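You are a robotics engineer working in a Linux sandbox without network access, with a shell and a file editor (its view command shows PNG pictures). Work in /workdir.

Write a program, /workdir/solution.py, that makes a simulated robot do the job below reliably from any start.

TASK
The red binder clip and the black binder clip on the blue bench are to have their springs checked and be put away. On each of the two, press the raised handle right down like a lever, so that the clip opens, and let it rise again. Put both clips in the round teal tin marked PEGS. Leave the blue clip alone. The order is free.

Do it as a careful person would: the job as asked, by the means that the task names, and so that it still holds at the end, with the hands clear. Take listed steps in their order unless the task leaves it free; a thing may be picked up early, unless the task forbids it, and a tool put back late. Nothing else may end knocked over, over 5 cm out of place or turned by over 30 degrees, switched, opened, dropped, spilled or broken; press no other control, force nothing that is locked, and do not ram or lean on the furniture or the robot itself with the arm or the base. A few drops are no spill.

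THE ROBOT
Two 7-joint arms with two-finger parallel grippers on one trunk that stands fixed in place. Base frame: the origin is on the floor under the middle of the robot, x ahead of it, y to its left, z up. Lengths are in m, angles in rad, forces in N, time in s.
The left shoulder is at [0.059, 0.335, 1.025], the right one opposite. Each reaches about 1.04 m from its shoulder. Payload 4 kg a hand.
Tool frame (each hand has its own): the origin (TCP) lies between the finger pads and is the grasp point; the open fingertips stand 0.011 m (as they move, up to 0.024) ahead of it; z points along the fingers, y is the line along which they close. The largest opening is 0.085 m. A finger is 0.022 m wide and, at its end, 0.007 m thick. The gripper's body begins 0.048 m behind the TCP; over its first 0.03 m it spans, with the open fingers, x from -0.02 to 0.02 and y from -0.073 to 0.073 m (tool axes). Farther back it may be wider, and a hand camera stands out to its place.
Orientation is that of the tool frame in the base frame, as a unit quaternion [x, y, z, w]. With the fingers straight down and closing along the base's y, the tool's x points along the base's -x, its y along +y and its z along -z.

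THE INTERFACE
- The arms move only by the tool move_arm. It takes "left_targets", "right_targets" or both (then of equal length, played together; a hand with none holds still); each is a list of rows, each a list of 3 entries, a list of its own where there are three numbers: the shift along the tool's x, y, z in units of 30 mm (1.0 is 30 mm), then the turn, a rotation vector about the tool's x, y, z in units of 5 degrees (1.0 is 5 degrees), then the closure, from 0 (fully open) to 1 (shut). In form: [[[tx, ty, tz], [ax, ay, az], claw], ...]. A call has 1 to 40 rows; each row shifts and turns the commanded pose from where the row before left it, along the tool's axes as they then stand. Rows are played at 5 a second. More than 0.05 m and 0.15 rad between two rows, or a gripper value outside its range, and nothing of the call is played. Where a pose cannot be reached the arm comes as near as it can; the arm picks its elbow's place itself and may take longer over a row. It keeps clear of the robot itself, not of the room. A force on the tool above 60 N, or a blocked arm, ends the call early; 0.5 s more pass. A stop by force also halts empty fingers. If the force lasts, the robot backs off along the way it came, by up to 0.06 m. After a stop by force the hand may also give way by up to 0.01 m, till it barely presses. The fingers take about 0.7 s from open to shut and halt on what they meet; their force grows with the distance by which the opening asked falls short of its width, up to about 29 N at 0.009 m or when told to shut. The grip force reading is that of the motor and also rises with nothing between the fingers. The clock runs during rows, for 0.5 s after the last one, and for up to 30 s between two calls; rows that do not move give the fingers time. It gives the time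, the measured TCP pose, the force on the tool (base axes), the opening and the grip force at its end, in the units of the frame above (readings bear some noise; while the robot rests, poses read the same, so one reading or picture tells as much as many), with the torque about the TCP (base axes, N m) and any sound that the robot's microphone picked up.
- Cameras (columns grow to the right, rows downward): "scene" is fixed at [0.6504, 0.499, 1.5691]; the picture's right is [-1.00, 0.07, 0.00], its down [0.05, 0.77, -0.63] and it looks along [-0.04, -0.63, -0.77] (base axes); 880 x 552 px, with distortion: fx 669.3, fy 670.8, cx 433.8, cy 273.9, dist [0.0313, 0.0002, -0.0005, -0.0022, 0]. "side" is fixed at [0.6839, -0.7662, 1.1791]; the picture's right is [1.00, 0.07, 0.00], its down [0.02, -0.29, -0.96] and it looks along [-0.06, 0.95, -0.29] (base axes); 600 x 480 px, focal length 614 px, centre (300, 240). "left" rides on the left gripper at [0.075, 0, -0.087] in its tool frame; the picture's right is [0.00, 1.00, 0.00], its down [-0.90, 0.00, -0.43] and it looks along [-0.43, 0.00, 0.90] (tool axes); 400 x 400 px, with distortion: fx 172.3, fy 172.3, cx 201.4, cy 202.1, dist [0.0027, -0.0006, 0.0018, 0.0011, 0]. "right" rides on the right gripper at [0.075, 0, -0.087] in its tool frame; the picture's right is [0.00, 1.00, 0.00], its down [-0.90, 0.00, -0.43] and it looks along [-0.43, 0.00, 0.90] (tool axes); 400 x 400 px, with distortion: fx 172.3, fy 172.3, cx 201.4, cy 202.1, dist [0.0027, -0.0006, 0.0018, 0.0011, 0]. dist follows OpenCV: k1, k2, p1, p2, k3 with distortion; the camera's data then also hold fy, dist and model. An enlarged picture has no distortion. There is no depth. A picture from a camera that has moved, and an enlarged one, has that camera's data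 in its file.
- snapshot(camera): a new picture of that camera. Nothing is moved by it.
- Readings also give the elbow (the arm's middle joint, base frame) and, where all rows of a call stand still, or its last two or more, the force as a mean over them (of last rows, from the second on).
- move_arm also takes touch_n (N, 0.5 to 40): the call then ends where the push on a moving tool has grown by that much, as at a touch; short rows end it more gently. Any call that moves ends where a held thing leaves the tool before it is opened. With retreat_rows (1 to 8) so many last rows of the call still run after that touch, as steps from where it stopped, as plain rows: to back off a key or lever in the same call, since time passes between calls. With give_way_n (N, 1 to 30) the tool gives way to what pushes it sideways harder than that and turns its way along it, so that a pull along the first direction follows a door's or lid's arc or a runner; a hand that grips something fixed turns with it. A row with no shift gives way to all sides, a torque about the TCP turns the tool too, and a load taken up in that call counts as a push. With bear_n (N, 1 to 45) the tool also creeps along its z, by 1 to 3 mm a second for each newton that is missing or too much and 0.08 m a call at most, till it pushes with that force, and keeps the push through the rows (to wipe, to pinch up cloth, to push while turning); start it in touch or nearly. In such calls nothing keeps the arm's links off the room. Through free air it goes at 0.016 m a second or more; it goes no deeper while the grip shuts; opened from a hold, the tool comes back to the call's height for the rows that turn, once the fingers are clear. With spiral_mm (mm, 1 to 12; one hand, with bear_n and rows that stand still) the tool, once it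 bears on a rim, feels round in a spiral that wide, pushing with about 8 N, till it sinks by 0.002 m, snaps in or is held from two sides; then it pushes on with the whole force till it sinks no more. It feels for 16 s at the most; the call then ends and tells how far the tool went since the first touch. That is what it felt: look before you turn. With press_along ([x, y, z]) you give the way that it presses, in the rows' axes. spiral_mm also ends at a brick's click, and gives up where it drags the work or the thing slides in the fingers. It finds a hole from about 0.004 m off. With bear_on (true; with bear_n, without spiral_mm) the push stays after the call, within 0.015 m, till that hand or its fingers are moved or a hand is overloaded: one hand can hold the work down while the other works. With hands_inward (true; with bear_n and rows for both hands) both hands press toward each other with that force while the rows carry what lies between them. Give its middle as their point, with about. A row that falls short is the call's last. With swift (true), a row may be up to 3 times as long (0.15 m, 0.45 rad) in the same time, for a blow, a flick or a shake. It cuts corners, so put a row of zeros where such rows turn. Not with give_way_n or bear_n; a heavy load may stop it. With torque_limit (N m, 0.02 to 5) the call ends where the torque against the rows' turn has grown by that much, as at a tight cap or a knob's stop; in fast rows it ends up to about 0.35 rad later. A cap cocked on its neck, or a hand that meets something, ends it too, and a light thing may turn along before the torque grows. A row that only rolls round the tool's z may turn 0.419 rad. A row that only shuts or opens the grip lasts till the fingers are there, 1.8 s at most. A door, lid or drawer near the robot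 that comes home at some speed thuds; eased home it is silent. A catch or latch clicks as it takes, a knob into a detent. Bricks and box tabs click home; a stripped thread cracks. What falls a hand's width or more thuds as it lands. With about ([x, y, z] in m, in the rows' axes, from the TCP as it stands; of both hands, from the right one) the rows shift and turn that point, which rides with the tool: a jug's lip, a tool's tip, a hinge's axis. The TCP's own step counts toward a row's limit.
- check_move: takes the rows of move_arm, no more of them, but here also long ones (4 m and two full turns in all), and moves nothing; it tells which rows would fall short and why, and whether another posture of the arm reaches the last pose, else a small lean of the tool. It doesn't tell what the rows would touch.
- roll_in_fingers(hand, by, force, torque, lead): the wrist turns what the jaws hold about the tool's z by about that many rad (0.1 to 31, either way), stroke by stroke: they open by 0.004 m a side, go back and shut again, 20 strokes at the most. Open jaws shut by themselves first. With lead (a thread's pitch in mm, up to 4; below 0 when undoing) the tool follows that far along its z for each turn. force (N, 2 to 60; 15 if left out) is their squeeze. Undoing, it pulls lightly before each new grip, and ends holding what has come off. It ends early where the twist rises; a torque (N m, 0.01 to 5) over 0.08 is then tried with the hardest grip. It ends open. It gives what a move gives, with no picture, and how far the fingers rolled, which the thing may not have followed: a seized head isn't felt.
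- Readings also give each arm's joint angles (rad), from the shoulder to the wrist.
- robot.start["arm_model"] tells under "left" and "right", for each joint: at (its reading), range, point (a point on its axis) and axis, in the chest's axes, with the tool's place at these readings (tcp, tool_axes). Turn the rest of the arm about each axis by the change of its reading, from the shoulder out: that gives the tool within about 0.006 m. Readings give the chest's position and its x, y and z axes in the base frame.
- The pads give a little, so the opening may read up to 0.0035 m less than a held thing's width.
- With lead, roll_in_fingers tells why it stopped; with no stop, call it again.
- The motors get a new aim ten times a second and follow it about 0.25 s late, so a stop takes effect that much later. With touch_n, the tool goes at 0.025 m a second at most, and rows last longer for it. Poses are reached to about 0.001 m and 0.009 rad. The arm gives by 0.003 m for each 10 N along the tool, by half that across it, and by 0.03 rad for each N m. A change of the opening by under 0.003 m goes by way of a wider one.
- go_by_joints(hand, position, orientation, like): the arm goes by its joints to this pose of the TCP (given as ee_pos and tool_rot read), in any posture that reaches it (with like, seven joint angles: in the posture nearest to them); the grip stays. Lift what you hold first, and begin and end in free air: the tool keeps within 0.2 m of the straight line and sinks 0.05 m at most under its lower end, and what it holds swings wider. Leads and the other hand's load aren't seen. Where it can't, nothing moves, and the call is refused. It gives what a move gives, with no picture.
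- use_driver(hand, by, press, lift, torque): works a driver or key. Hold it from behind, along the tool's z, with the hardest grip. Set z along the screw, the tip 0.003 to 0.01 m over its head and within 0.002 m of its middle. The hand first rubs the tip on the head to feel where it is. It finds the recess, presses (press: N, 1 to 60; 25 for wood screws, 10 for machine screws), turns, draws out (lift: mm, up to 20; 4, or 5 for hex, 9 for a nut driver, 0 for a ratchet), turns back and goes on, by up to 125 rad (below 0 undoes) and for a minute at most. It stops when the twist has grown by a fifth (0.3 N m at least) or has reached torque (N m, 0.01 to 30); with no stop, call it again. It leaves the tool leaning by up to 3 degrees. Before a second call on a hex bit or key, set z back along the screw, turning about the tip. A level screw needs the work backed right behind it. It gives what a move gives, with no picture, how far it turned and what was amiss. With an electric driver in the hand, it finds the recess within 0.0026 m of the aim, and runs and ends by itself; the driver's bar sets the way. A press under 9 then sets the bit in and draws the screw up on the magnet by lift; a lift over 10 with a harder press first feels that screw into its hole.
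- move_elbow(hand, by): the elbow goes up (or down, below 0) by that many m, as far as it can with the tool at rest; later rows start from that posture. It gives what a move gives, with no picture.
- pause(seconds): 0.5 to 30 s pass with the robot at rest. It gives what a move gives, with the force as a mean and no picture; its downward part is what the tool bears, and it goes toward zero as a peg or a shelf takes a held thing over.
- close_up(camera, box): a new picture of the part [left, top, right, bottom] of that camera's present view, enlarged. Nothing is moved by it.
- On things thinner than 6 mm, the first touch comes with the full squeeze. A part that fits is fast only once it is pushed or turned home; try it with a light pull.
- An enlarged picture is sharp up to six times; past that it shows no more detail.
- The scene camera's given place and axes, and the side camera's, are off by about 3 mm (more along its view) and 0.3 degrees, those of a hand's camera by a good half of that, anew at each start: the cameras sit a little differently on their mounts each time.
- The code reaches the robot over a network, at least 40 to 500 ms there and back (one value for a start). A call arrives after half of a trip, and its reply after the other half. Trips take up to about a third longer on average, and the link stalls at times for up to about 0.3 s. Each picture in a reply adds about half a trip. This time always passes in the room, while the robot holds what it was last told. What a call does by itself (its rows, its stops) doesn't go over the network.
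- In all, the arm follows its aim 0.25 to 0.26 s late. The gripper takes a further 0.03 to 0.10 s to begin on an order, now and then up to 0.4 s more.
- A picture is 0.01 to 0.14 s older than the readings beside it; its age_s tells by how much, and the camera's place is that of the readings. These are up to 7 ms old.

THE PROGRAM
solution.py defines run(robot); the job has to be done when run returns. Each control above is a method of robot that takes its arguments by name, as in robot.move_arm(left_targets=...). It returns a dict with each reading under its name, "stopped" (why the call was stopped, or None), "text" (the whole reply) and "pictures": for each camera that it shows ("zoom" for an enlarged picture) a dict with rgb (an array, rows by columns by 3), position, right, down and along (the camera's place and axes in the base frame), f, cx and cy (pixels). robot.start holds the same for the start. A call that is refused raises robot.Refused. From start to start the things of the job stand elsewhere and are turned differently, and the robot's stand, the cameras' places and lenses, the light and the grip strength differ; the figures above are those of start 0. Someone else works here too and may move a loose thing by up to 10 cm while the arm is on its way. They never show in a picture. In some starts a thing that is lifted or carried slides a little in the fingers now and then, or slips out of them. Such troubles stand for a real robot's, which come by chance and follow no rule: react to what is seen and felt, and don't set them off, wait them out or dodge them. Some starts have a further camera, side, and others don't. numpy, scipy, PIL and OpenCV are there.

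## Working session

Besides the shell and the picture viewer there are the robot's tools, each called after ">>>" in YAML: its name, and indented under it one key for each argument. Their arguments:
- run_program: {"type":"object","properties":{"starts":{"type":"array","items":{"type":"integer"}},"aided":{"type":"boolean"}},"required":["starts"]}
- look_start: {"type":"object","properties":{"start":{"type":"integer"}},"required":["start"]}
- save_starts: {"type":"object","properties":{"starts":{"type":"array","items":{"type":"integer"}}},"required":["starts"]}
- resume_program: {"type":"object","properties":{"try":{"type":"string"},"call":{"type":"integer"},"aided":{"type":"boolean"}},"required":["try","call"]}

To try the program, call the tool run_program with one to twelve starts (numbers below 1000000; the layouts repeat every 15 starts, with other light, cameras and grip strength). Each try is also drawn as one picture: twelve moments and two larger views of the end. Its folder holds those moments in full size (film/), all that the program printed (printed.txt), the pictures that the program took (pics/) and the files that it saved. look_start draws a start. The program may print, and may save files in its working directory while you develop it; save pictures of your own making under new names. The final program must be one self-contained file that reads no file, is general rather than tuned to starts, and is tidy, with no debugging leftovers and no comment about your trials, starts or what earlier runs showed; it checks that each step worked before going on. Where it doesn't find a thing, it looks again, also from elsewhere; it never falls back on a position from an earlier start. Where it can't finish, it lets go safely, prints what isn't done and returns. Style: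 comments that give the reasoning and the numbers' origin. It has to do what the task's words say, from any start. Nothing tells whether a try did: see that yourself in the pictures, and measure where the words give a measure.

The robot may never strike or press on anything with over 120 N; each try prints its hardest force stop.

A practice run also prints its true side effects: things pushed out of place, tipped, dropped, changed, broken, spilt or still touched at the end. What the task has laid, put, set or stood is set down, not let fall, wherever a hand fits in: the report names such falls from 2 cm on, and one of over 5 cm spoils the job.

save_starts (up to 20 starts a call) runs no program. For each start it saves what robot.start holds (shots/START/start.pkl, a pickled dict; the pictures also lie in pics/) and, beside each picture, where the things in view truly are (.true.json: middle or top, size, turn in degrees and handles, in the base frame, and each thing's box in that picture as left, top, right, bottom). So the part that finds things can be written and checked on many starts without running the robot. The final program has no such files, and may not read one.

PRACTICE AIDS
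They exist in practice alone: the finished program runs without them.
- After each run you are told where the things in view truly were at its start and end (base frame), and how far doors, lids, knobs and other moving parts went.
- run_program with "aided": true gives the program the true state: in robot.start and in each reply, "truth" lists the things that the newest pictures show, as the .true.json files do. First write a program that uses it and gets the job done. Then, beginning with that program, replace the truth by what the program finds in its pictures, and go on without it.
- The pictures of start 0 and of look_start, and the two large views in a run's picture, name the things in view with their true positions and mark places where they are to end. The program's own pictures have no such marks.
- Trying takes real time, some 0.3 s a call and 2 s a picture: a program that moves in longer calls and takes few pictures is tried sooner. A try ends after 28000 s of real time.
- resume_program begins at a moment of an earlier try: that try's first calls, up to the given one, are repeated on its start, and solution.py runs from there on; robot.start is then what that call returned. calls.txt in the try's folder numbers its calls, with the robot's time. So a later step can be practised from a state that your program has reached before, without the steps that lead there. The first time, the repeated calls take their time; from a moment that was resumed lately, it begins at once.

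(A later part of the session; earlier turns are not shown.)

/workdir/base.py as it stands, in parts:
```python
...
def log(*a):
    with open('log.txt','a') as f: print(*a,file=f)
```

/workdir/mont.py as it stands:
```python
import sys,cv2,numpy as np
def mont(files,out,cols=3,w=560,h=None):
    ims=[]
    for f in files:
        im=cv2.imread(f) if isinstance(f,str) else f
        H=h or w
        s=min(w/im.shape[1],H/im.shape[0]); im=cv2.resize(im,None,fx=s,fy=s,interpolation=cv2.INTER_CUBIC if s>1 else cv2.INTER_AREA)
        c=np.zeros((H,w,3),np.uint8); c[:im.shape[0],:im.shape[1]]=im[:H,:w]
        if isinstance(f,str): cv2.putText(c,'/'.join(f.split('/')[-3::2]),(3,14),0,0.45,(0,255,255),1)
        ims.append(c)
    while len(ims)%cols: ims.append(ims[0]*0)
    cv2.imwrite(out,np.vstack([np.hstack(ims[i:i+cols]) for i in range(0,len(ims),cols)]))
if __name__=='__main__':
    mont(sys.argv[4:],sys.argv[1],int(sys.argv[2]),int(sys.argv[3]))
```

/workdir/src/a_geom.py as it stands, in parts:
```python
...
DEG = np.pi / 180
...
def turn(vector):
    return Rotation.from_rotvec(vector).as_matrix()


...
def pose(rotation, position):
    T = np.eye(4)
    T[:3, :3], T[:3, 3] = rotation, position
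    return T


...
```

```bash
cd /workdir; python3 -c "
import pickle,numpy as np
for s in range(15):
    r=pickle.load(open(f'shots/{s}/start.pkl','rb'))
    print(s,r['left_ee_pos'],r['left_joint angles'],r['right_ee_pos'],r['right_joint angles'],list(r['pictures']),r['chest position'])
print(r.keys())
for j in r['arm_model']['left']['joints'] if 'joints' in r['arm_model']['left'] else [r['arm_model']['left']]: print(j)
print(r['arm_model']['left'].keys() if hasattr(r['arm_model']['left'],'keys') else '')
print(r['left_elbow'])
"; cat runs/009_start26/printed.txt | head; cat runs/009_start26/calls.txt | sed -n 18,32p | cut -c1-200
```

```text
0 [0.4234, 0.1794, 1.0791] [-0.187, 0.278, -0.766, 1.51, 0.194, 1.433, 2.553] [0.4171, -0.1941, 1.1084] [-0.408, 0.304, -1.052, 1.456, 0.262, 1.532, 2.508] ['scene', 'right', 'left', 'side'] [-0.0001, 0.0002, 1.0248]
1 [0.4258, 0.1736, 1.0666] [-0.265, 0.337, -0.927, 1.527, 0.271, 1.414, 2.466] [0.4186, -0.1905, 1.1056] [-0.384, 0.307, -1.033, 1.456, 0.264, 1.524, 2.501] ['scene', 'right', 'left', 'side'] [-0.0, 0.0, 1.0247]
2 [0.4384, 0.1384, 1.0591] [0.152, 0.312, -0.435, 1.475, 0.131, 1.384, 2.548] [0.422, -0.1833, 1.0937] [-0.244, 0.278, -0.836, 1.477, 0.204, 1.477, 2.548] ['scene', 'right', 'left', 'side'] [0.0001, 0.0, 1.0247]
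3 [0.4921, 0.2306, 1.0645] [-0.077, 0.356, -0.44, 1.398, 0.15, 1.419, 2.78] [0.4445, -0.1174, 1.0393] [0.119, 0.38, -0.56, 1.471, 0.202, 1.347, 2.449] ['scene', 'right', 'left', 'side'] [-0.0, -0.0001, 1.025]
4 [0.4463, 0.1111, 1.0852] [0.223, 0.349, -0.429, 1.339, 0.143, 1.485, 2.499] [0.4768, -0.2607, 1.0569] [-0.609, 0.588, -1.33, 1.471, 0.571, 1.522, 2.435] ['scene', 'right', 'left', 'side'] [-0.0001, 0.0001, 1.0249]
5 [0.4118, 0.2043, 1.1031] [-0.072, 0.176, -0.501, 1.504, 0.086, 1.484, 2.71] [0.4193, -0.189, 1.0777] [-0.291, 0.281, -0.876, 1.532, 0.216, 1.428, 2.545] ['scene', 'right', 'left', 'side'] [0.0001, 0.0001, 1.0248]
6 [0.43, 0.1631, 1.0641] [-0.192, 0.342, -0.86, 1.51, 0.262, 1.408, 2.459] [0.427, -0.17, 1.0715] [-0.215, 0.323, -0.86, 1.506, 0.246, 1.424, 2.485] ['scene', 'right', 'left', 'side'] [-0.0001, 0.0001, 1.025]
7 [0.3997, 0.2274, 1.1175] [-0.572, 0.215, -1.072, 1.503, 0.188, 1.534, 2.646] [0.4494, -0.0973, 1.0913] [0.272, 0.37, -0.407, 1.286, 0.143, 1.513, 2.48] ['scene', 'right', 'left', 'side'] [0.0, -0.0001, 1.0249]
8 [0.4364, 0.1441, 1.1241] [0.08, 0.295, -0.539, 1.3, 0.152, 1.583, 2.543] [0.5051, -0.2006, 1.0331] [-0.215, 0.503, -0.81, 1.4, 0.361, 1.393, 2.546] ['scene', 'right', 'left', 'side'] [-0.0, -0.0002, 1.0246]
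9 [0.4036, 0.2201, 1.0864] [-0.634, 0.325, -1.264, 1.574, 0.311, 1.47, 2.496] [0.4227, -0.1811, 1.1325] [-0.206, 0.269, -0.812, 1.354, 0.194, 1.599, 2.56] ['scene', 'right', 'left', 'side'] [-0.0, -0.0001, 1.0249]
10 [0.4081, 0.212, 1.0988] [-0.232, 0.182, -0.674, 1.531, 0.113, 1.47, 2.697] [0.4258, -0.1732, 1.1196] [-0.065, 0.255, -0.628, 1.379, 0.148, 1.555, 2.59] ['scene', 'right', 'left', 'side'] [0.0002, 0.0, 1.0247]
11 [0.3997, 0.2277, 1.1051] [-0.529, 0.201, -0.998, 1.541, 0.169, 1.492, 2.667] [0.4473, -0.1072, 1.0338] [0.134, 0.403, -0.574, 1.459, 0.22, 1.342, 2.419] ['scene', 'right', 'left', 'side'] [-0.0001, -0.0001, 1.0248]
12 [0.4307, 0.161, 1.0808] [-0.288, 0.4, -1.063, 1.457, 0.349, 1.487, 2.374] [0.3928, -0.2398, 1.1038] [-0.808, 0.361, -1.478, 1.569, 0.361, 1.538, 2.466] ['scene', 'right', 'left', 'side'] [-0.0, -0.0001, 1.0247]
13 [0.4493, 0.0986, 1.1196] [0.298, 0.361, -0.372, 1.204, 0.129, 1.599, 2.498] [0.4833, -0.2486, 1.0781] [-0.52, 0.525, -1.197, 1.389, 0.485, 1.546, 2.505] ['scene', 'right', 'left', 'side'] [0.0, 0.0001, 1.0247]
14 [0.4317, 0.1578, 1.0747] [0.049, 0.279, -0.515, 1.477, 0.138, 1.422, 2.574] [0.4232, -0.1798, 1.0903] [-0.284, 0.309, -0.925, 1.477, 0.246, 1.478, 2.501] ['scene', 'right', 'left', 'side'] [-0.0, 0.0, 1.025]
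dict_keys(['stopped', 'text', 'time', 'left_ee_pos', 'left_tool_rot', 'left_wrist_force', 'left_ft_torque', 'left_gripper_width', 'left_grasp_force', 'left_joint angles', 'left_elbow', 'right_ee_pos', 'right_tool_rot', 'right_wrist_force', 'right_ft_torque', 'right_gripper_width', 'right_grasp_force', 'right_joint angles', 'right_elbow', 'chest position', 'chest axes', 'pictures', 'arm_model'])
{'at': [0.04922, 0.27925, -0.51452, 1.47602, 0.13771, 1.42227, 2.57436], 'range': [[-3.05433, 3.05433], [-2.19911, 2.19911], [-3.05433, 3.05433], [0.03491, 2.53073], [-3.05433, 3.05433], [-2.04204, 2.04204], [-3.05433, 3.05433]], 'point': [[0.06, 0.33, -0.1284], [0.0603, 0.3354, 0.0], [0.1185, 0.3389, 0.2022], [0.1732, 0.3306, 0.4053], [0.3437, 0.2145, 0.3753], [0.432, 0.158, 0.3597], [0.4319, 0.1579, 0.1922]], 'axis': [[0.0, 0.0, -1.0], [0.0491, 0.9988, 0.0], [0.2754, -0.0135, 0.9612], [0.5153, 0.8462, -0.1357], [0.834, -0.5316, -0.148], [0.5375, 0.8433, 0.0], [0.0, 0.0, -1.0]], 'slides': [False, False, False, False, False, False, False], 'tcp': [0.4319, 0.1579, 0.0502], 'tool_axes': [[-1.0, 0.0002, 0.0], [0.0002, 1.0, 0.0], [0.0, 0.0, -1.0]]}
dict_keys(['at', 'range', 'point', 'axis', 'slides', 'tcp', 'tool_axes'])
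[0.1721, 0.3321, 1.4327]
18 27.9 s move_arm
19 28.0 s snapshot
20 31.2 s move_arm
21 31.3 s snapshot
22 33.3 s move_arm
23 33.5 s snapshot
24 35.5 s move_arm
25 35.6 s snapshot
26 35.8 s close_up
27 42.0 s move_arm
28 42.1 s close_up
29 42.3 s close_up
30 42.4 s close_up
```

```bash
cd /workdir; python3 -c "
import pickle,numpy as np,cv2,glob
from mont import mont
ims=[]
for f in sorted(glob.glob('runs/009_*/data.pkl'))[:6]:
    D=pickle.load(open(f,'rb'))
    for col,side,T,z,tr in D['zoom']:
        im=z['rgb'][:,:,::-1]
        if side=='scene': im=im[274-150:274+150,440-150:440+150]
        else: im=im[80:320,80:320]
        ims.append(np.ascontiguousarray(im))
mont(ims,'pics/m1.png',6,250)
"; python3 mont.py pics/m2.png 4 380 runs/006_start1/pics/0{12,17,21,26,32,36,40,45}_zoom.png 2>/dev/null || python3 mont.py pics/m2.png 4 380 runs/006_start1/pics/0{12,17,21,26,32,37,40,45}_zoom.png
```

```text
(no output)
```

View /workdir/pics/m1.png

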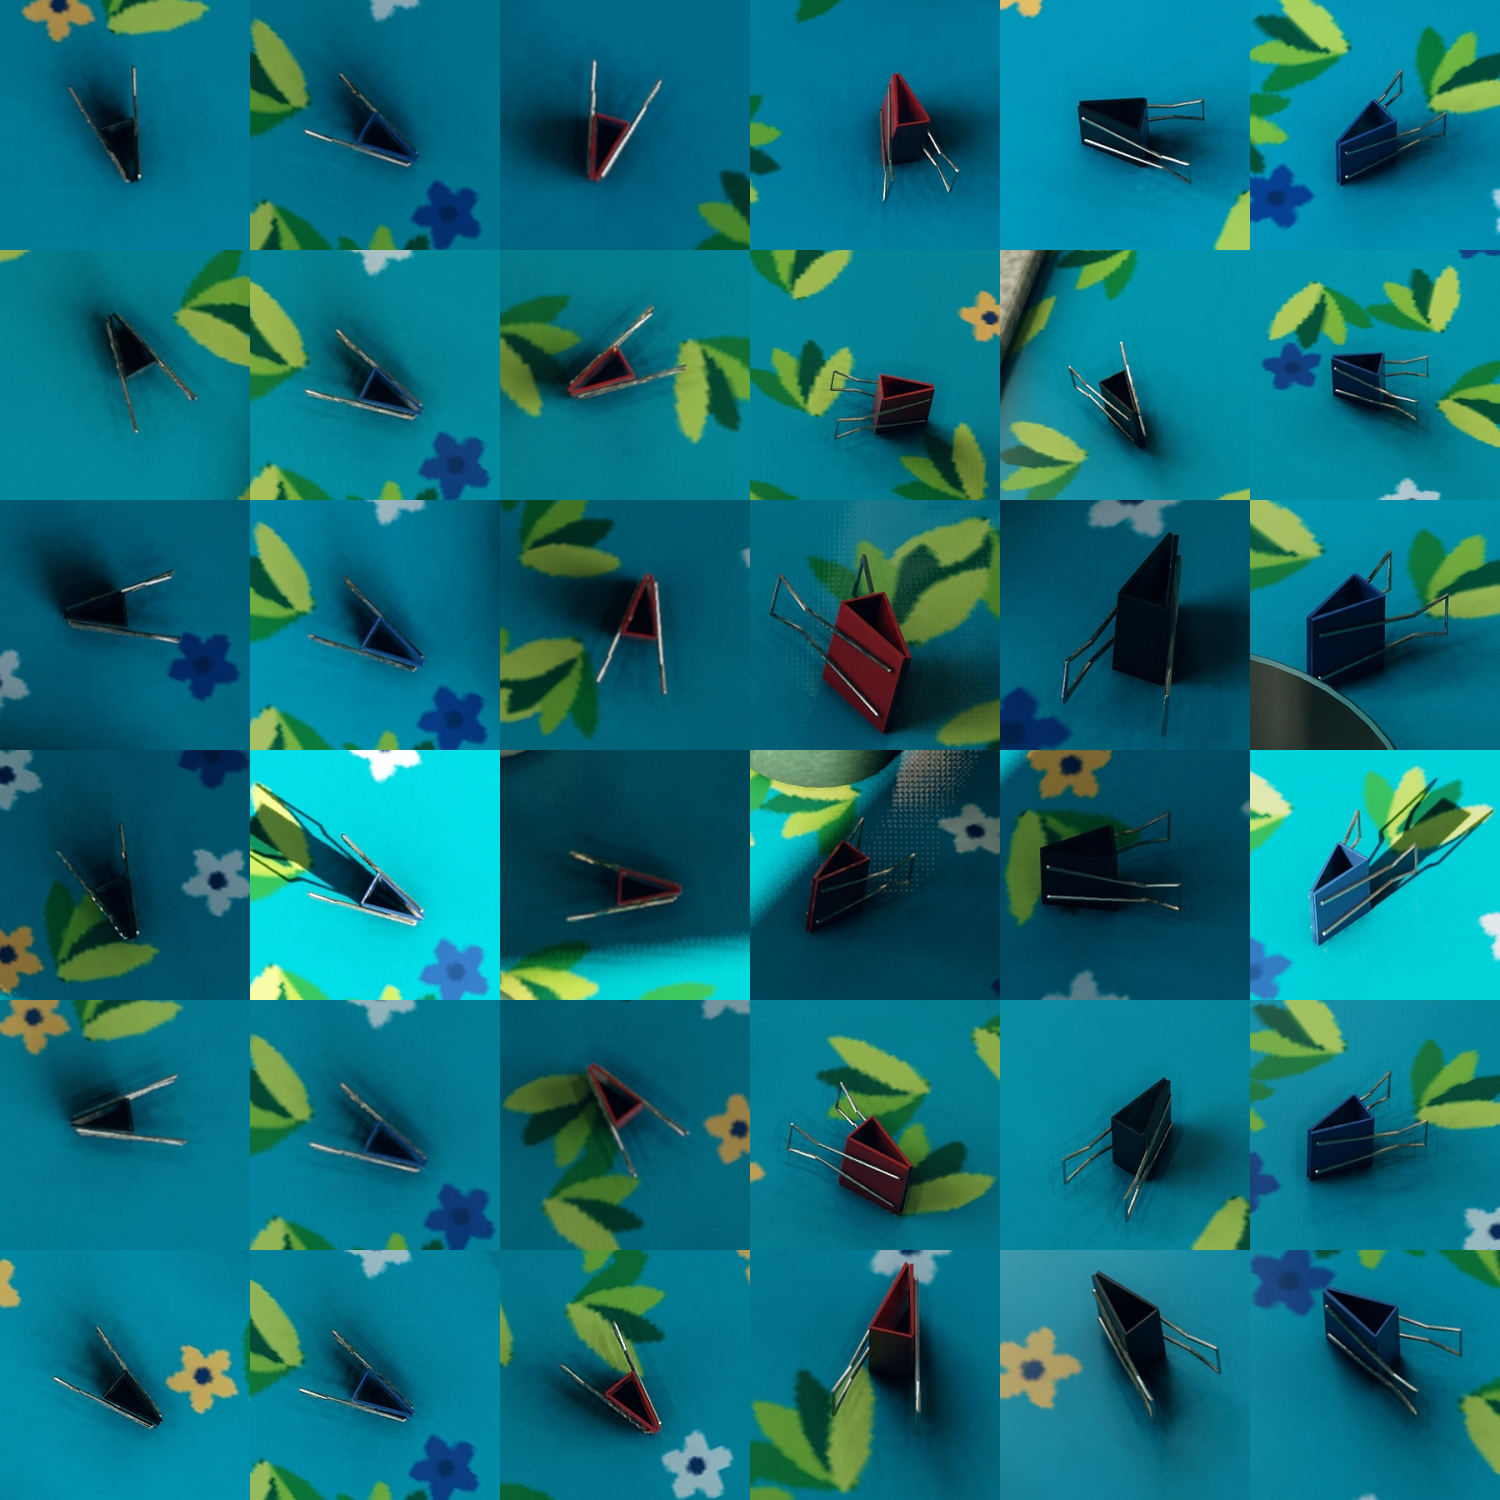

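View /workdir/pics/m2.png

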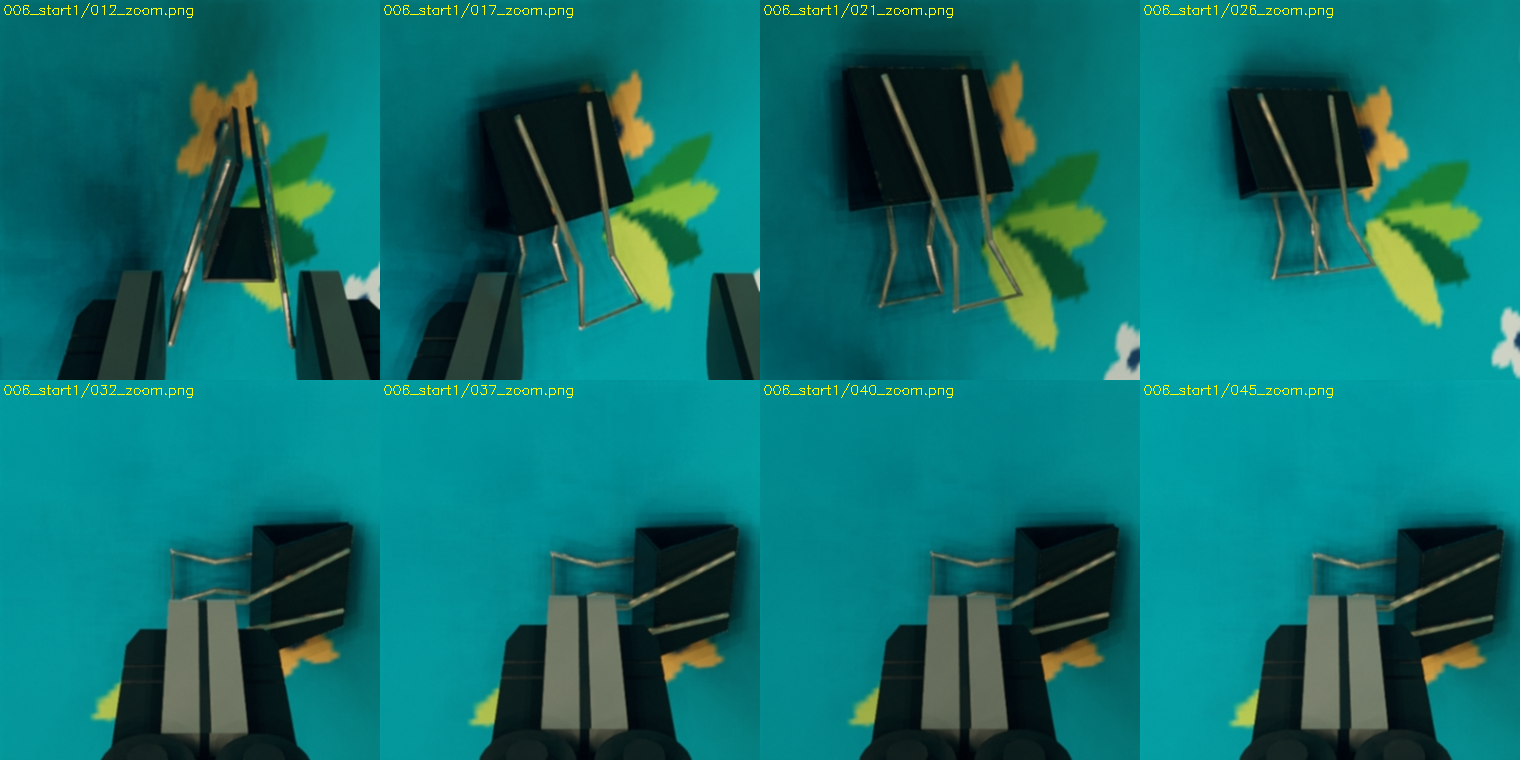

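```bash
cd /workdir; python3 -c "
import pickle,numpy as np,cv2,glob
from mont import mont
D=pickle.load(open('runs/009_start18/data.pkl','rb'))
for k in ('scene',): print({a:(b if a!='rgb' else b.shape) for a,b in D['start'][k].items()})
print({a:(b if a!='rgb' else b.shape) for a,b in D['survey'][4][2].items()})
for z in (D['zoom'][0],D['zoom'][3]): print(z[0],z[1],{a:(b if a!='rgb' else b.shape) for a,b in z[3].items()})
mont([np.ascontiguousarray(p['rgb'][:,:,::-1]) for s,T,p in D['survey']]+[np.ascontiguousarray(D['start']['scene']['rgb'][:,:,::-1])],'pics/m1.png',4,380)
"
```

```text
{'position': array([ 1.0478, -0.4767,  1.5648]), 'right': array([0.8135, 0.5815, 0.    ]), 'down': array([ 0.4004, -0.5601, -0.7252]), 'along': array([-0.4217,  0.5899, -0.6886]), 'f': 659.6, 'cx': 433.8, 'cy': 273.9, 'fy': 661.0, 'dist': array([ 0.0313,  0.0002, -0.0005, -0.0022,  0.    ]), 'model': 'radial', 'age_s': 0.077, 'rgb': (552, 880, 3)}
{'position': array([ 0.7489, -0.0978,  1.1008]), 'right': array([ 0.3237, -0.9461,  0.0014]), 'down': array([-0.9448, -0.3234, -0.0511]), 'along': array([ 0.0488,  0.0152, -0.9987]), 'f': 172.3, 'cx': 201.4, 'cy': 202.1, 'fy': 172.3, 'dist': array([ 0.0027, -0.0006,  0.0018,  0.0011,  0.    ]), 'model': 'radial', 'age_s': 0.023, 'rgb': (400, 400, 3)}
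black right {'position': array([ 0.749 , -0.0979,  1.1009]), 'right': array([ 0.3236, -0.9461,  0.0012]), 'down': array([-0.9449, -0.3233, -0.0512]), 'along': array([ 0.0489,  0.0154, -0.9987]), 'f': 956.1, 'cx': 202.2, 'cy': 228.5, 'age_s': 0.027, 'rgb': (400, 400, 3)}
red scene {'position': array([ 1.0478, -0.4767,  1.5648]), 'right': array([0.8135, 0.5815, 0.    ]), 'down': array([ 0.4004, -0.5601, -0.7252]), 'along': array([-0.4217,  0.5899, -0.6886]), 'f': 3941.7, 'cx': -188.8, 'cy': -12.6, 'age_s': 0.094, 'rgb': (548, 880, 3)}
```

View /workdir/pics/m1.png

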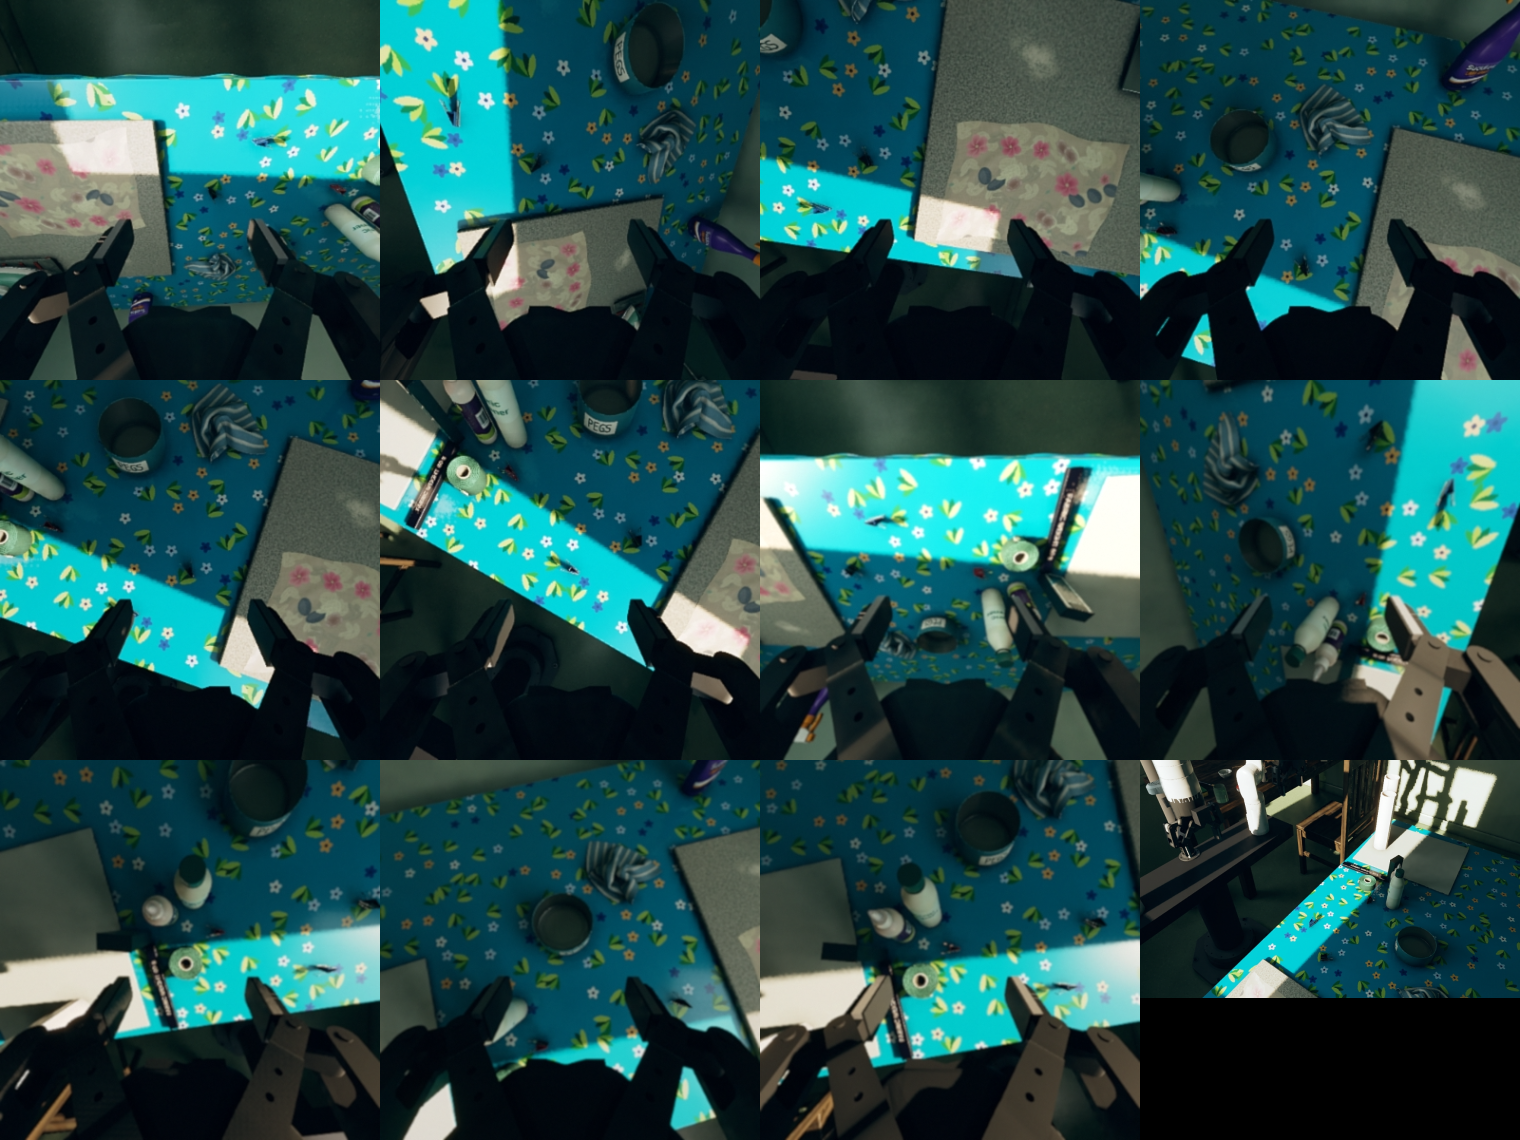

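```bash
cd /workdir; cat > src/b_view.py <<'EOF'


# ------------------------------------------------------------------ pictures

class View:
    """A picture and its camera. `mount` is the camera's correction, shared by all its views."""

    def __init__(self, camera, picture, mount):
        self.camera, self.mount = camera, mount
        self.rgb = np.asarray(picture["rgb"], np.float32)
        axes = np.column_stack([picture["right"], picture["down"], picture["along"]])
        self.given = pose(Rotation.from_matrix(axes).as_matrix(), picture["position"])
        self.focal = np.array([picture["f"], picture.get("fy", picture["f"])])
        self.centre = np.array([picture["cx"], picture["cy"]])
        self.dist = np.array(picture.get("dist", np.zeros(5)), float)
        self.size = np.array(self.rgb.shape[1::-1])

    @property
    def place(self):
        return self.given @ pose(turn(self.mount[3:]), self.mount[:3])

    def project(self, points):
        """Pixels of the points, and whether the picture shows them."""
        T = self.place
        local = (points - T[:3, 3]) @ T[:3, :3]
        depth = np.maximum(local[..., 2], 1e-3)
        x, y = np.clip(local[..., 0] / depth, -3, 3), np.clip(local[..., 1] / depth, -3, 3)
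        k1, k2, p1, p2, _ = self.dist
        r2 = x * x + y * y
        radial = 1 + k1 * r2 + k2 * r2 * r2
        bent = np.stack([x * radial + 2 * p1 * x * y + p2 * (r2 + 2 * x * x),
                         y * radial + 2 * p2 * x * y + p1 * (r2 + 2 * y * y)], -1)
        pixels = bent * self.focal + self.centre
        shown = np.all((pixels > 1) & (pixels < self.size - 2), -1)
        if self.camera != "scene":
            # The fingertips stand 0.08 under the axis of a hand camera; lower down it sees the gripper.
            shown &= y < 0.07 + 0.2 * np.clip(np.abs(x) - 0.5, 0, 1)
        return pixels, shown

    def sample(self, points, image=None):
        """Colours (or values of `image`) at a two-dimensional array of points."""
        pixels, shown = self.project(points)
        image = self.rgb if image is None else image
        return cv2.remap(image, pixels.astype(np.float32), None, cv2.INTER_LINEAR,
                         borderMode=cv2.BORDER_REPLICATE), shown

    def rays(self, points):
        """Directions to the points, in the camera's own axes."""
        T = self.place
        return (points - T[:3, 3]) @ T[:3, :3]

    def hit(self, rays, z):
        """Where rays in the camera's own axes meet the level z."""
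        T = self.place
        way = rays @ T[:3, :3].T
        return T[:3, 3] + way * (z - T[2, 3]) / way[..., 2:]


class Grid:
    """Level points `step` apart between two corners; the first index runs along x."""

    def __init__(self, low, high, step):
        self.low, self.step = np.array(low, float), step
        self.xy = np.stack(np.meshgrid(*[np.arange(a, b, step) for a, b in zip(low, high)], indexing="ij"), -1)
        self.shape = self.xy.shape[:2]

    def at(self, z):
        return np.dstack([self.xy, np.full(self.shape, z)])

    def index(self, points):
        cells = np.rint((points[..., :2] - self.low) / self.step).astype(int)
        return tuple(np.clip(cells[..., k], 0, self.shape[k] - 1) for k in (0, 1))


def blur(image, sigma):
    return cv2.GaussianBlur(image, (0, 0), sigma)


def calibrate(views, mounts, level):
    """The cameras sit some mm off their given places, and a handle is only 13 mm wide.
    The cloth's print has to fall on the same spot of the bench from every view: fit
    the mounts (in place) and the bench's height to that. Returns the height."""
    grid = Grid(WORK_LOW, WORK_HIGH, 0.002)
    prints = []
    for view in views:
        rgb, shown = view.sample(grid.at(level))
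        # Leaves and flowers stand out in the red share, whatever the light.
        share = rgb[..., 0] / (rgb.sum(-1) + 30)
        cloth = blur(cloth_like(rgb).astype(np.float32), 6) > 0.5
        prints.append((blur(share, 1), cloth & ndimage.minimum_filter(shown, 25)))
    matches = []
    for i, j in itertools.combinations(range(len(views)), 2):
        (a, good_a), (b, good_b) = prints[i], prints[j]
        mask = ndimage.binary_erosion(good_a & good_b) & np.pad(np.ones(np.subtract(grid.shape, 36), bool), 18)
        corners = cv2.goodFeaturesToTrack(a, 25, 0.05, 15, mask=mask.astype(np.uint8), blockSize=7)
        pairs = []
        for col, row in np.zeros((0, 2), int) if corners is None else corners[:, 0].astype(int):
            fit = cv2.matchTemplate(b[row - 17:row + 18, col - 17:col + 18], a[row - 9:row + 10, col - 9:col + 10],
                                    cv2.TM_CCOEFF_NORMED)
            r, c = np.unravel_index(fit.argmax(), fit.shape)
            if fit[r, c] > 0.88 and 0 < r < 16 and 0 < c < 16:
                shift = [r - 8 + peak(fit[r - 1:r + 2, c]), c - 8 + peak(fit[r, c - 1:c + 2]), 0]
                spot = np.append(grid.xy[row, col], level)
                pairs.append((spot, spot + grid.step * np.array(shift)))
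        if pairs:
            pairs = np.array(pairs)
            matches.append((views[i], views[i].rays(pairs[:, 0]), views[j], views[j].rays(pairs[:, 1])))
    # Stated errors of a mount: 3 mm (more along the view) and 0.3 degrees, half of it on a hand.
    spread = np.concatenate([np.array([0.003, 0.003, 0.006] + [0.3 * DEG] * 3) * (1 if name == "scene" else 0.6)
                             for name in mounts] + [[0.01]])

    def misfit(values):
        for k, mount in enumerate(mounts.values()):
            mount[:] = (values * spread)[6 * k:6 * k + 6]
        z = level + values[-1] * spread[-1]
        gaps = [(a.hit(rays_a, z) - b.hit(rays_b, z))[:, :2].ravel() for a, rays_a, b, rays_b in matches]
        return np.concatenate([gap / 0.001 for gap in gaps] + [values])

    best = optimize.least_squares(misfit, np.zeros(len(spread)), loss="soft_l1").x
    misfit(best)
    return level + best[-1] * spread[-1]


def peak(three):
    """Offset of the top of a parabola through three values."""
    return 0.5 * (three[0] - three[2]) / min(three[0] - 2 * three[1] + three[2], -1e-6)


def cloth_like(rgb):
    """The cloth's ground is a strong cyan-blue: little red, green a little under blue."""
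    red, green, blue = np.moveaxis(rgb, -1, 0)
    return (red < 0.45 * blue) & (green > 0.55 * blue) & (green < 1.15 * blue) & (blue > 45)
EOF
cat > dev.py <<'EOF'
import glob,pickle,sys,time
import numpy as np
def load(parts):
    ns={'WORK_LOW':(0.50,-0.42),'WORK_HIGH':(1.16,0.46)}
    for f in sorted(glob.glob('/workdir/src/*.py')):
        if f.split('/')[-1][0] in parts: exec(compile(open(f).read(),f,'exec'),ns)
    return ns
def datasets():
    for f in sorted(glob.glob('/workdir/runs/009_*/data.pkl')):
        yield int(f.split('start')[1].split('/')[0]),pickle.load(open(f,'rb'))
EOF
cat > t_cal.py <<'EOF'
from dev import *
globals().update(load('ab'))
out={}
for s,D in datasets():
    mounts={k:np.zeros(6) for k in ('left','right','scene')}
    views=[View('scene',D['start']['scene'],mounts['scene'])]+[View(side,p,mounts[side]) for k,(side,T,p) in enumerate(D['survey']) if k in (0,1,2,3,6,7,8,9)]
    t=time.time(); z=calibrate(views,mounts,0.76)
    print(s,'z %.4f'%z,'t %.1f'%(time.time()-t),*[f"{k[0]} {np.round(m[:3]*1000,1)} {np.round(m[3:]/DEG,2)}" for k,m in mounts.items()])
    out[s]=(z,mounts)
pickle.dump(out,open('cal.pkl','wb'))
EOF
python3 t_cal.py
```

```text
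15 z 0.7618 t 1.6 l [1.4 0.3 4.9] [-0.08  0.03  0.17] r [ 0.1  2.3 -2.1] [ 0.01  0.11 -0.11] s [ 0.4 -2.3  5. ] [ 0.18 -0.2  -0.1 ]
16 z 0.7599 t 1.3 l [0.7 0.4 2.7] [-0.12 -0.08  0.05] r [-0.4  0.7  2. ] [ 0.02  0.14 -0.16] s [-0.7 -4.2  1.1] [ 0.06  0.16 -0.26]
17 z 0.7593 t 1.5 l [0.8 0.1 1.5] [-0.11 -0.01 -0.09] r [-0.3  1.5  1.4] [-0.03  0.12 -0.12] s [ 1.2  0.8 -1. ] [ 0.1  -0.03 -0.22]
18 z 0.7597 t 1.4 l [ 2.7  0.1 -1.7] [-0.19  0.09 -0.1 ] r [ 2.1 -1.5 -0.6] [-0.14 -0.13  0.02] s [ 0.6  0.7 -3.7] [0.18 0.3  0.22]
19 z 0.7584 t 1.4 l [2.9 1.3 2.2] [-0.07  0.07  0.1 ] r [-0.4 -1.  -1.1] [-0.01  0.01  0.03] s [ 2.1  2.5 -3.4] [ 0.3   0.07 -0.22]
20 z 0.7616 t 1.4 l [-0.7  1.3 -1.1] [-0.05  0.16  0.16] r [ 2.   1.9 -2.7] [ 0.1   0.   -0.17] s [ 0.5 -0.6 -7.4] [-0.34  0.08  0.04]
21 z 0.7616 t 1.5 l [2.4 1.  3.2] [-0.18  0.17  0.09] r [2.7 2.3 2.2] [-0.06 -0.05 -0.1 ] s [-2.2 -1.6  3.2] [-0.01 -0.11  0.09]
22 z 0.7614 t 1.3 l [-1.   0.8 -1.3] [-0.07  0.12 -0.  ] r [ 0.3  0.2 -5. ] [ 0.13  0.08 -0.08] s [0.4 0.  2.3] [ 0.32  0.22 -0.  ]
24 z 0.7605 t 1.4 l [-0.2  1.4  2.1] [-0.18  0.1  -0.03] r [-1.2  1.6 -3. ] [ 0.19 -0.25  0.31] s [-0.5 -0.3 -1.4] [-0.21  0.03 -0.06]
26 z 0.7600 t 1.4 l [ 1.8 -0.9  1. ] [-0.03 -0.02  0.25] r [1.8 1.3 1.4] [0.09 0.07 0.15] s [ 2.3 -2.6  0.3] [-0.02  0.06 -0.07]
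27 z 0.7584 t 1.2 l [0.7 1.4 1.1] [0.07 0.16 0.02] r [-2.2 -0.2  1.8] [-0.11  0.33 -0.09] s [ 2.   0.9 -1.3] [-0.03 -0.18  0.02]
28 z 0.7599 t 1.3 l [-0.2  0.5  4.8] [-0.28 -0.03  0.07] r [-1.   2.2 -1.6] [ 0.04 -0.11  0.15] s [-0.6  0.3 -7.6] [ 0.2   0.17 -0.01]
```

```bash
cd /workdir; python3 -c "
from dev import *
cal=pickle.load(open('cal.pkl','rb'))
for s,D in datasets():
    T=[t for tt in D['truth'] if tt for t in tt if t['name']=='peg tin'][0]
    print(s,round(cal[s][0],4),T['foot_top_z'],T['centre'],{k:(v[0]['centre'],v[0]['yaw']) for k,v in D['clips'].items()})
"
```

```text
15 0.7618 [0.76, 0.812] [0.841, -0.037, 0.786] {'red': ([0.735, 0.164, 0.772], 149.0), 'black': ([0.657, -0.098, 0.772], -141.0), 'blue': ([0.604, -0.001, 0.772], -90.0)}
16 0.7599 [0.76, 0.812] [0.914, 0.055, 0.786] {'red': ([0.643, 0.124, 0.772], 100.0), 'black': ([0.662, -0.195, 0.772], 42.0), 'blue': ([0.604, -0.051, 0.772], -90.0)}
17 0.7593 [0.76, 0.812] [0.652, -0.109, 0.786] {'red': ([0.834, 0.127, 0.772], -24.0), 'black': ([0.779, -0.074, 0.772], 116.0), 'blue': ([0.604, -0.001, 0.772], -90.0)}
18 0.7597 [0.76, 0.812] [0.982, 0.103, 0.786] {'red': ([0.768, 0.21, 0.772], -102.0), 'black': ([0.774, -0.089, 0.772], -138.0), 'blue': ([0.654, -0.001, 0.772], -90.0)}
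19 0.7584 [0.76, 0.812] [0.848, -0.016, 0.786] {'red': ([0.705, 0.01, 0.772], 12.0), 'black': ([0.659, -0.153, 0.772], 115.0), 'blue': ([0.604, -0.051, 0.772], -90.0)}
20 0.7616 [0.76, 0.812] [0.856, -0.074, 0.786] {'red': ([0.711, 0.084, 0.772], -162.0), 'black': ([0.725, -0.035, 0.772], -106.0), 'blue': ([0.654, -0.001, 0.772], -90.0)}
21 0.7616 [0.76, 0.812] [0.827, -0.02, 0.786] {'red': ([0.804, 0.148, 0.772], 66.0), 'black': ([0.737, -0.139, 0.772], -104.0), 'blue': ([0.654, -0.001, 0.772], -90.0)}
22 0.7614 [0.76, 0.812] [0.723, 0.079, 0.786] {'red': ([0.778, 0.23, 0.772], 155.0), 'black': ([0.677, -0.045, 0.772], -38.0), 'blue': ([0.604, 0.049, 0.772], -90.0)}
24 0.7605 [0.76, 0.812] [0.871, -0.04, 0.786] {'red': ([0.835, 0.124, 0.772], -112.0), 'black': ([0.75, -0.088, 0.772], 121.0), 'blue': ([0.604, -0.001, 0.772], -90.0)}
26 0.76 [0.76, 0.812] [0.815, 0.024, 0.786] {'red': ([0.721, 0.249, 0.772], -96.0), 'black': ([0.724, -0.091, 0.772], 87.0), 'blue': ([0.654, 0.049, 0.772], -90.0)}
27 0.7584 [0.76, 0.812] [0.951, -0.045, 0.786] {'red': ([0.898, 0.061, 0.772], -174.0), 'black': ([0.894, -0.158, 0.772], 103.0), 'blue': ([0.704, -0.051, 0.772], -90.0)}
28 0.7599 [0.76, 0.812] [0.85, -0.138, 0.786] {'red': ([0.681, -0.021, 0.772], 54.0), 'black': ([0.704, -0.195, 0.772], -112.0), 'blue': ([0.604, -0.051, 0.772], -90.0)}
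```

```bash
cd /workdir; cat > src/c_find.py <<'EOF'


# ------------------------------------------------------- finding the things

def find_tin(views, level, low=WORK_LOW, high=WORK_HIGH):
    """Middle of the tin and a score from 0 to 1: at the height of its rim every view has
    an edge along the same circle, with no cloth inside."""
    grid = Grid(np.subtract(low, 0.07), np.add(high, 0.07), 0.002)
    x, y = np.mgrid[-35:36, -35:36] * grid.step
    radius, angle = np.hypot(x, y), np.arctan2(y, x)
    ring = np.exp(-0.5 * ((radius - TIN_RADIUS + 0.001) / 0.0012) ** 2)
    ring /= ring.sum()
    disc = (radius < TIN_RADIUS - 0.006) / np.sum(radius < TIN_RADIUS - 0.006)

    def gather(image, kernel):
        return cv2.filter2D(image.astype(np.float32), -1, kernel, borderType=cv2.BORDER_CONSTANT)

    along, across, seen, cloth = np.zeros((4,) + grid.shape)
    for view in views:
        rgb, shown = view.sample(grid.at(level + TIN_HEIGHT))
        dx, dy = np.gradient(blur(np.log(rgb + 15), 0.7), axis=(0, 1))
        # Edge directions as double angles, all edges above the grain counting alike.
        weight = shown / ((dx * dx + dy * dy).sum(-1) + 0.003)
        along += (dx * dx - dy * dy).sum(-1) * weight
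        across += 2 * (dx * dy).sum(-1) * weight
        seen += shown
        cloth += cloth_like(rgb) & shown
    edge = gather(along, ring * np.cos(2 * angle)) + gather(across, ring * np.sin(2 * angle))
    score = edge / (gather(seen, ring) + 0.3) * (1 - gather(cloth, disc) / (gather(seen, disc) + 0.1))
    best = np.unravel_index(score.argmax(), grid.shape)
    return grid.xy[best], score[best]


def dark_spots(views, level, low=WORK_LOW, high=WORK_HIGH):
    """Where a clip may be, likeliest first. Red and black bodies both lack the cloth's
    green and blue, and at half their height they do so from all sides, unlike the print."""
    grid = Grid(low, high, 0.002)
    total, seen = np.zeros((2,) + grid.shape)
    for view in views:
        rgb, shown = view.sample(grid.at(level + 0.010))
        light = blur(np.log(rgb[..., 1] + rgb[..., 2] + 20), 1)
        # Closing over 34 mm fills in what is as small as a clip and leaves wide shadows be.
        around = cv2.morphologyEx(light, cv2.MORPH_CLOSE, cv2.getStructuringElement(cv2.MORPH_ELLIPSE, (17, 17)))
        total += np.minimum(around - light, 1.0) * shown
        seen += shown
    score = blur(total / (seen + 0.7), 1)
    tops = (score == ndimage.maximum_filter(score, 15)) & (score > 0.2)
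    return grid.xy[tops][np.argsort(-score[tops])], np.sort(score[tops])[::-1]
EOF
sed -i "s/'WORK_HIGH':(1.16,0.46)}/'WORK_HIGH':(1.16,0.46),'TIN_RADIUS':0.06,'TIN_HEIGHT':0.052}/" dev.py
cat >> dev.py <<'EOF'
def survey(ns,s,D,ks=(0,1,2,3,6,7,8,9)):
    z,mounts=pickle.load(open('/workdir/cal.pkl','rb'))[s]
    V=ns['View']
    return z,mounts,[V('scene',D['start']['scene'],mounts['scene'])]+[V(side,p,mounts[side]) for k,(side,T,p) in enumerate(D['survey']) if k in ks]
def tin_truth(D): return np.array([t for tt in D['truth'] if tt for t in tt if t['name']=='peg tin'][0]['centre'][:2])
EOF
cat > t_tin.py <<'EOF'
from dev import *
ns=load('abc'); globals().update(ns)
for s,D in datasets():
    z,mounts,views=survey(ns,s,D)
    t=time.time(); c,sc=find_tin(views,z); T=tin_truth(D)
    single=[find_tin([v],z) for v in views]
    P,S=dark_spots(views,z)
    o=''
    for col,(b,h) in D['clips'].items():
        d=np.linalg.norm(P-b['centre'][:2],axis=1); k=d.argmin(); o+=f' {col} #{k} {S[k]:.2f} d{d[k]*1000:.0f}'
    print(s,np.round((c-T)*1000),'%.2f'%sc,' '.join(('%.2f'%b)+('' if np.linalg.norm(a-T)<0.006 else 'x') for a,b in single),'|',len(P),o)
EOF
python3 t_tin.py
```

```text
15 [-1.  1.] 0.84 0.70 0.29x 0.69 0.70 0.49 0.28x 0.69 0.59 0.54 | 129  red #5 0.76 d12 black #0 0.86 d5 blue #1 0.81 d1
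16 [0. 1.] 0.82 0.70 0.30x 0.66 0.56 0.65 0.27x 0.65 0.68 0.63 | 132  red #0 0.83 d9 black #2 0.80 d13 blue #1 0.82 d4
17 [0. 1.] 0.84 0.70 0.72 0.64 0.50 0.33x 0.64 0.51 0.39 0.29x | 182  red #1 0.83 d6 black #0 0.86 d12 blue #2 0.81 d2
18 [2. 1.] 0.76 0.64 0.28x 0.64 0.27x 0.59 0.32x 0.57 0.57 0.62 | 101  red #18 0.60 d12 black #3 0.80 d6 blue #12 0.70 d5
19 [2. 0.] 0.82 0.71 0.28x 0.66 0.65 0.50 0.28x 0.65 0.64 0.55 | 160  red #0 0.83 d7 black #1 0.82 d9 blue #2 0.78 d4
20 [-2.  0.] 0.83 0.71 0.29x 0.67 0.68 0.43 0.26x 0.67 0.48 0.61 | 109  red #1 0.85 d8 black #0 0.91 d5 blue #2 0.82 d4
21 [-1.  0.] 0.82 0.71 0.28x 0.66 0.63 0.36 0.25 0.68 0.64 0.43 | 124  red #2 0.85 d8 black #0 0.86 d9 blue #1 0.85 d2
22 [1. 1.] 0.86 0.71 0.65 0.67 0.53 0.29x 0.66 0.70 0.69 0.30x | 124  red #17 0.68 d22 black #0 0.84 d5 blue #1 0.77 d2
24 [1. 0.] 0.83 0.66 0.32x 0.65 0.68 0.50 0.29x 0.67 0.62 0.63 | 127  red #1 0.87 d3 black #0 0.88 d7 blue #2 0.81 d4
26 [1. 0.] 0.86 0.72 0.40 0.72 0.58 0.41 0.36 0.69 0.71 0.27x | 104  red #2 0.80 d6 black #0 0.90 d11 blue #4 0.77 d2
27 [1. 1.] 0.87 0.73 0.34x 0.67 0.67 0.71 0.29x 0.69 0.53 0.70 | 103  red #0 0.87 d12 black #1 0.84 d16 blue #2 0.84 d2
28 [2. 0.] 0.82 0.74 0.30x 0.62 0.67 0.32x 0.35 0.59 0.33x 0.63 | 127  red #0 0.89 d10 black #1 0.81 d4 blue #51 0.57 d2
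```

```bash
cd /workdir; cat > t_spots.py <<'EOF'
from dev import *
from mont import mont
ns=load('abc'); globals().update(ns)
rows=[]
for s,D in datasets():
    if s not in (15,18,22,28): continue
    z,mounts,views=survey(ns,s,D)
    P,S=dark_spots(views,z)
    g=Grid(ns['WORK_LOW'],ns['WORK_HIGH'],0.001)
    st=[v.sample(g.at(z+0.01)) for v in views]
    A=np.array([np.where(m[...,None],c,np.nan) for c,m in st])
    im=np.nan_to_num(np.nanmedian(A,0))
    im=np.ascontiguousarray((255*(im/255)**0.7).astype(np.uint8)[:,:,::-1])
    for k,p in enumerate(P[:20]):
        i,j=g.index(p); cv2.circle(im,(int(j),int(i)),16,(0,0,255),1); cv2.putText(im,str(k),(int(j)+14,int(i)-10),0,0.5,(0,255,255),1)
    rows.append(im)
mont(rows,'pics/m1.png',2,880,660)
EOF
python3 t_spots.py 2>/dev/null
```

```text
(no output)
```

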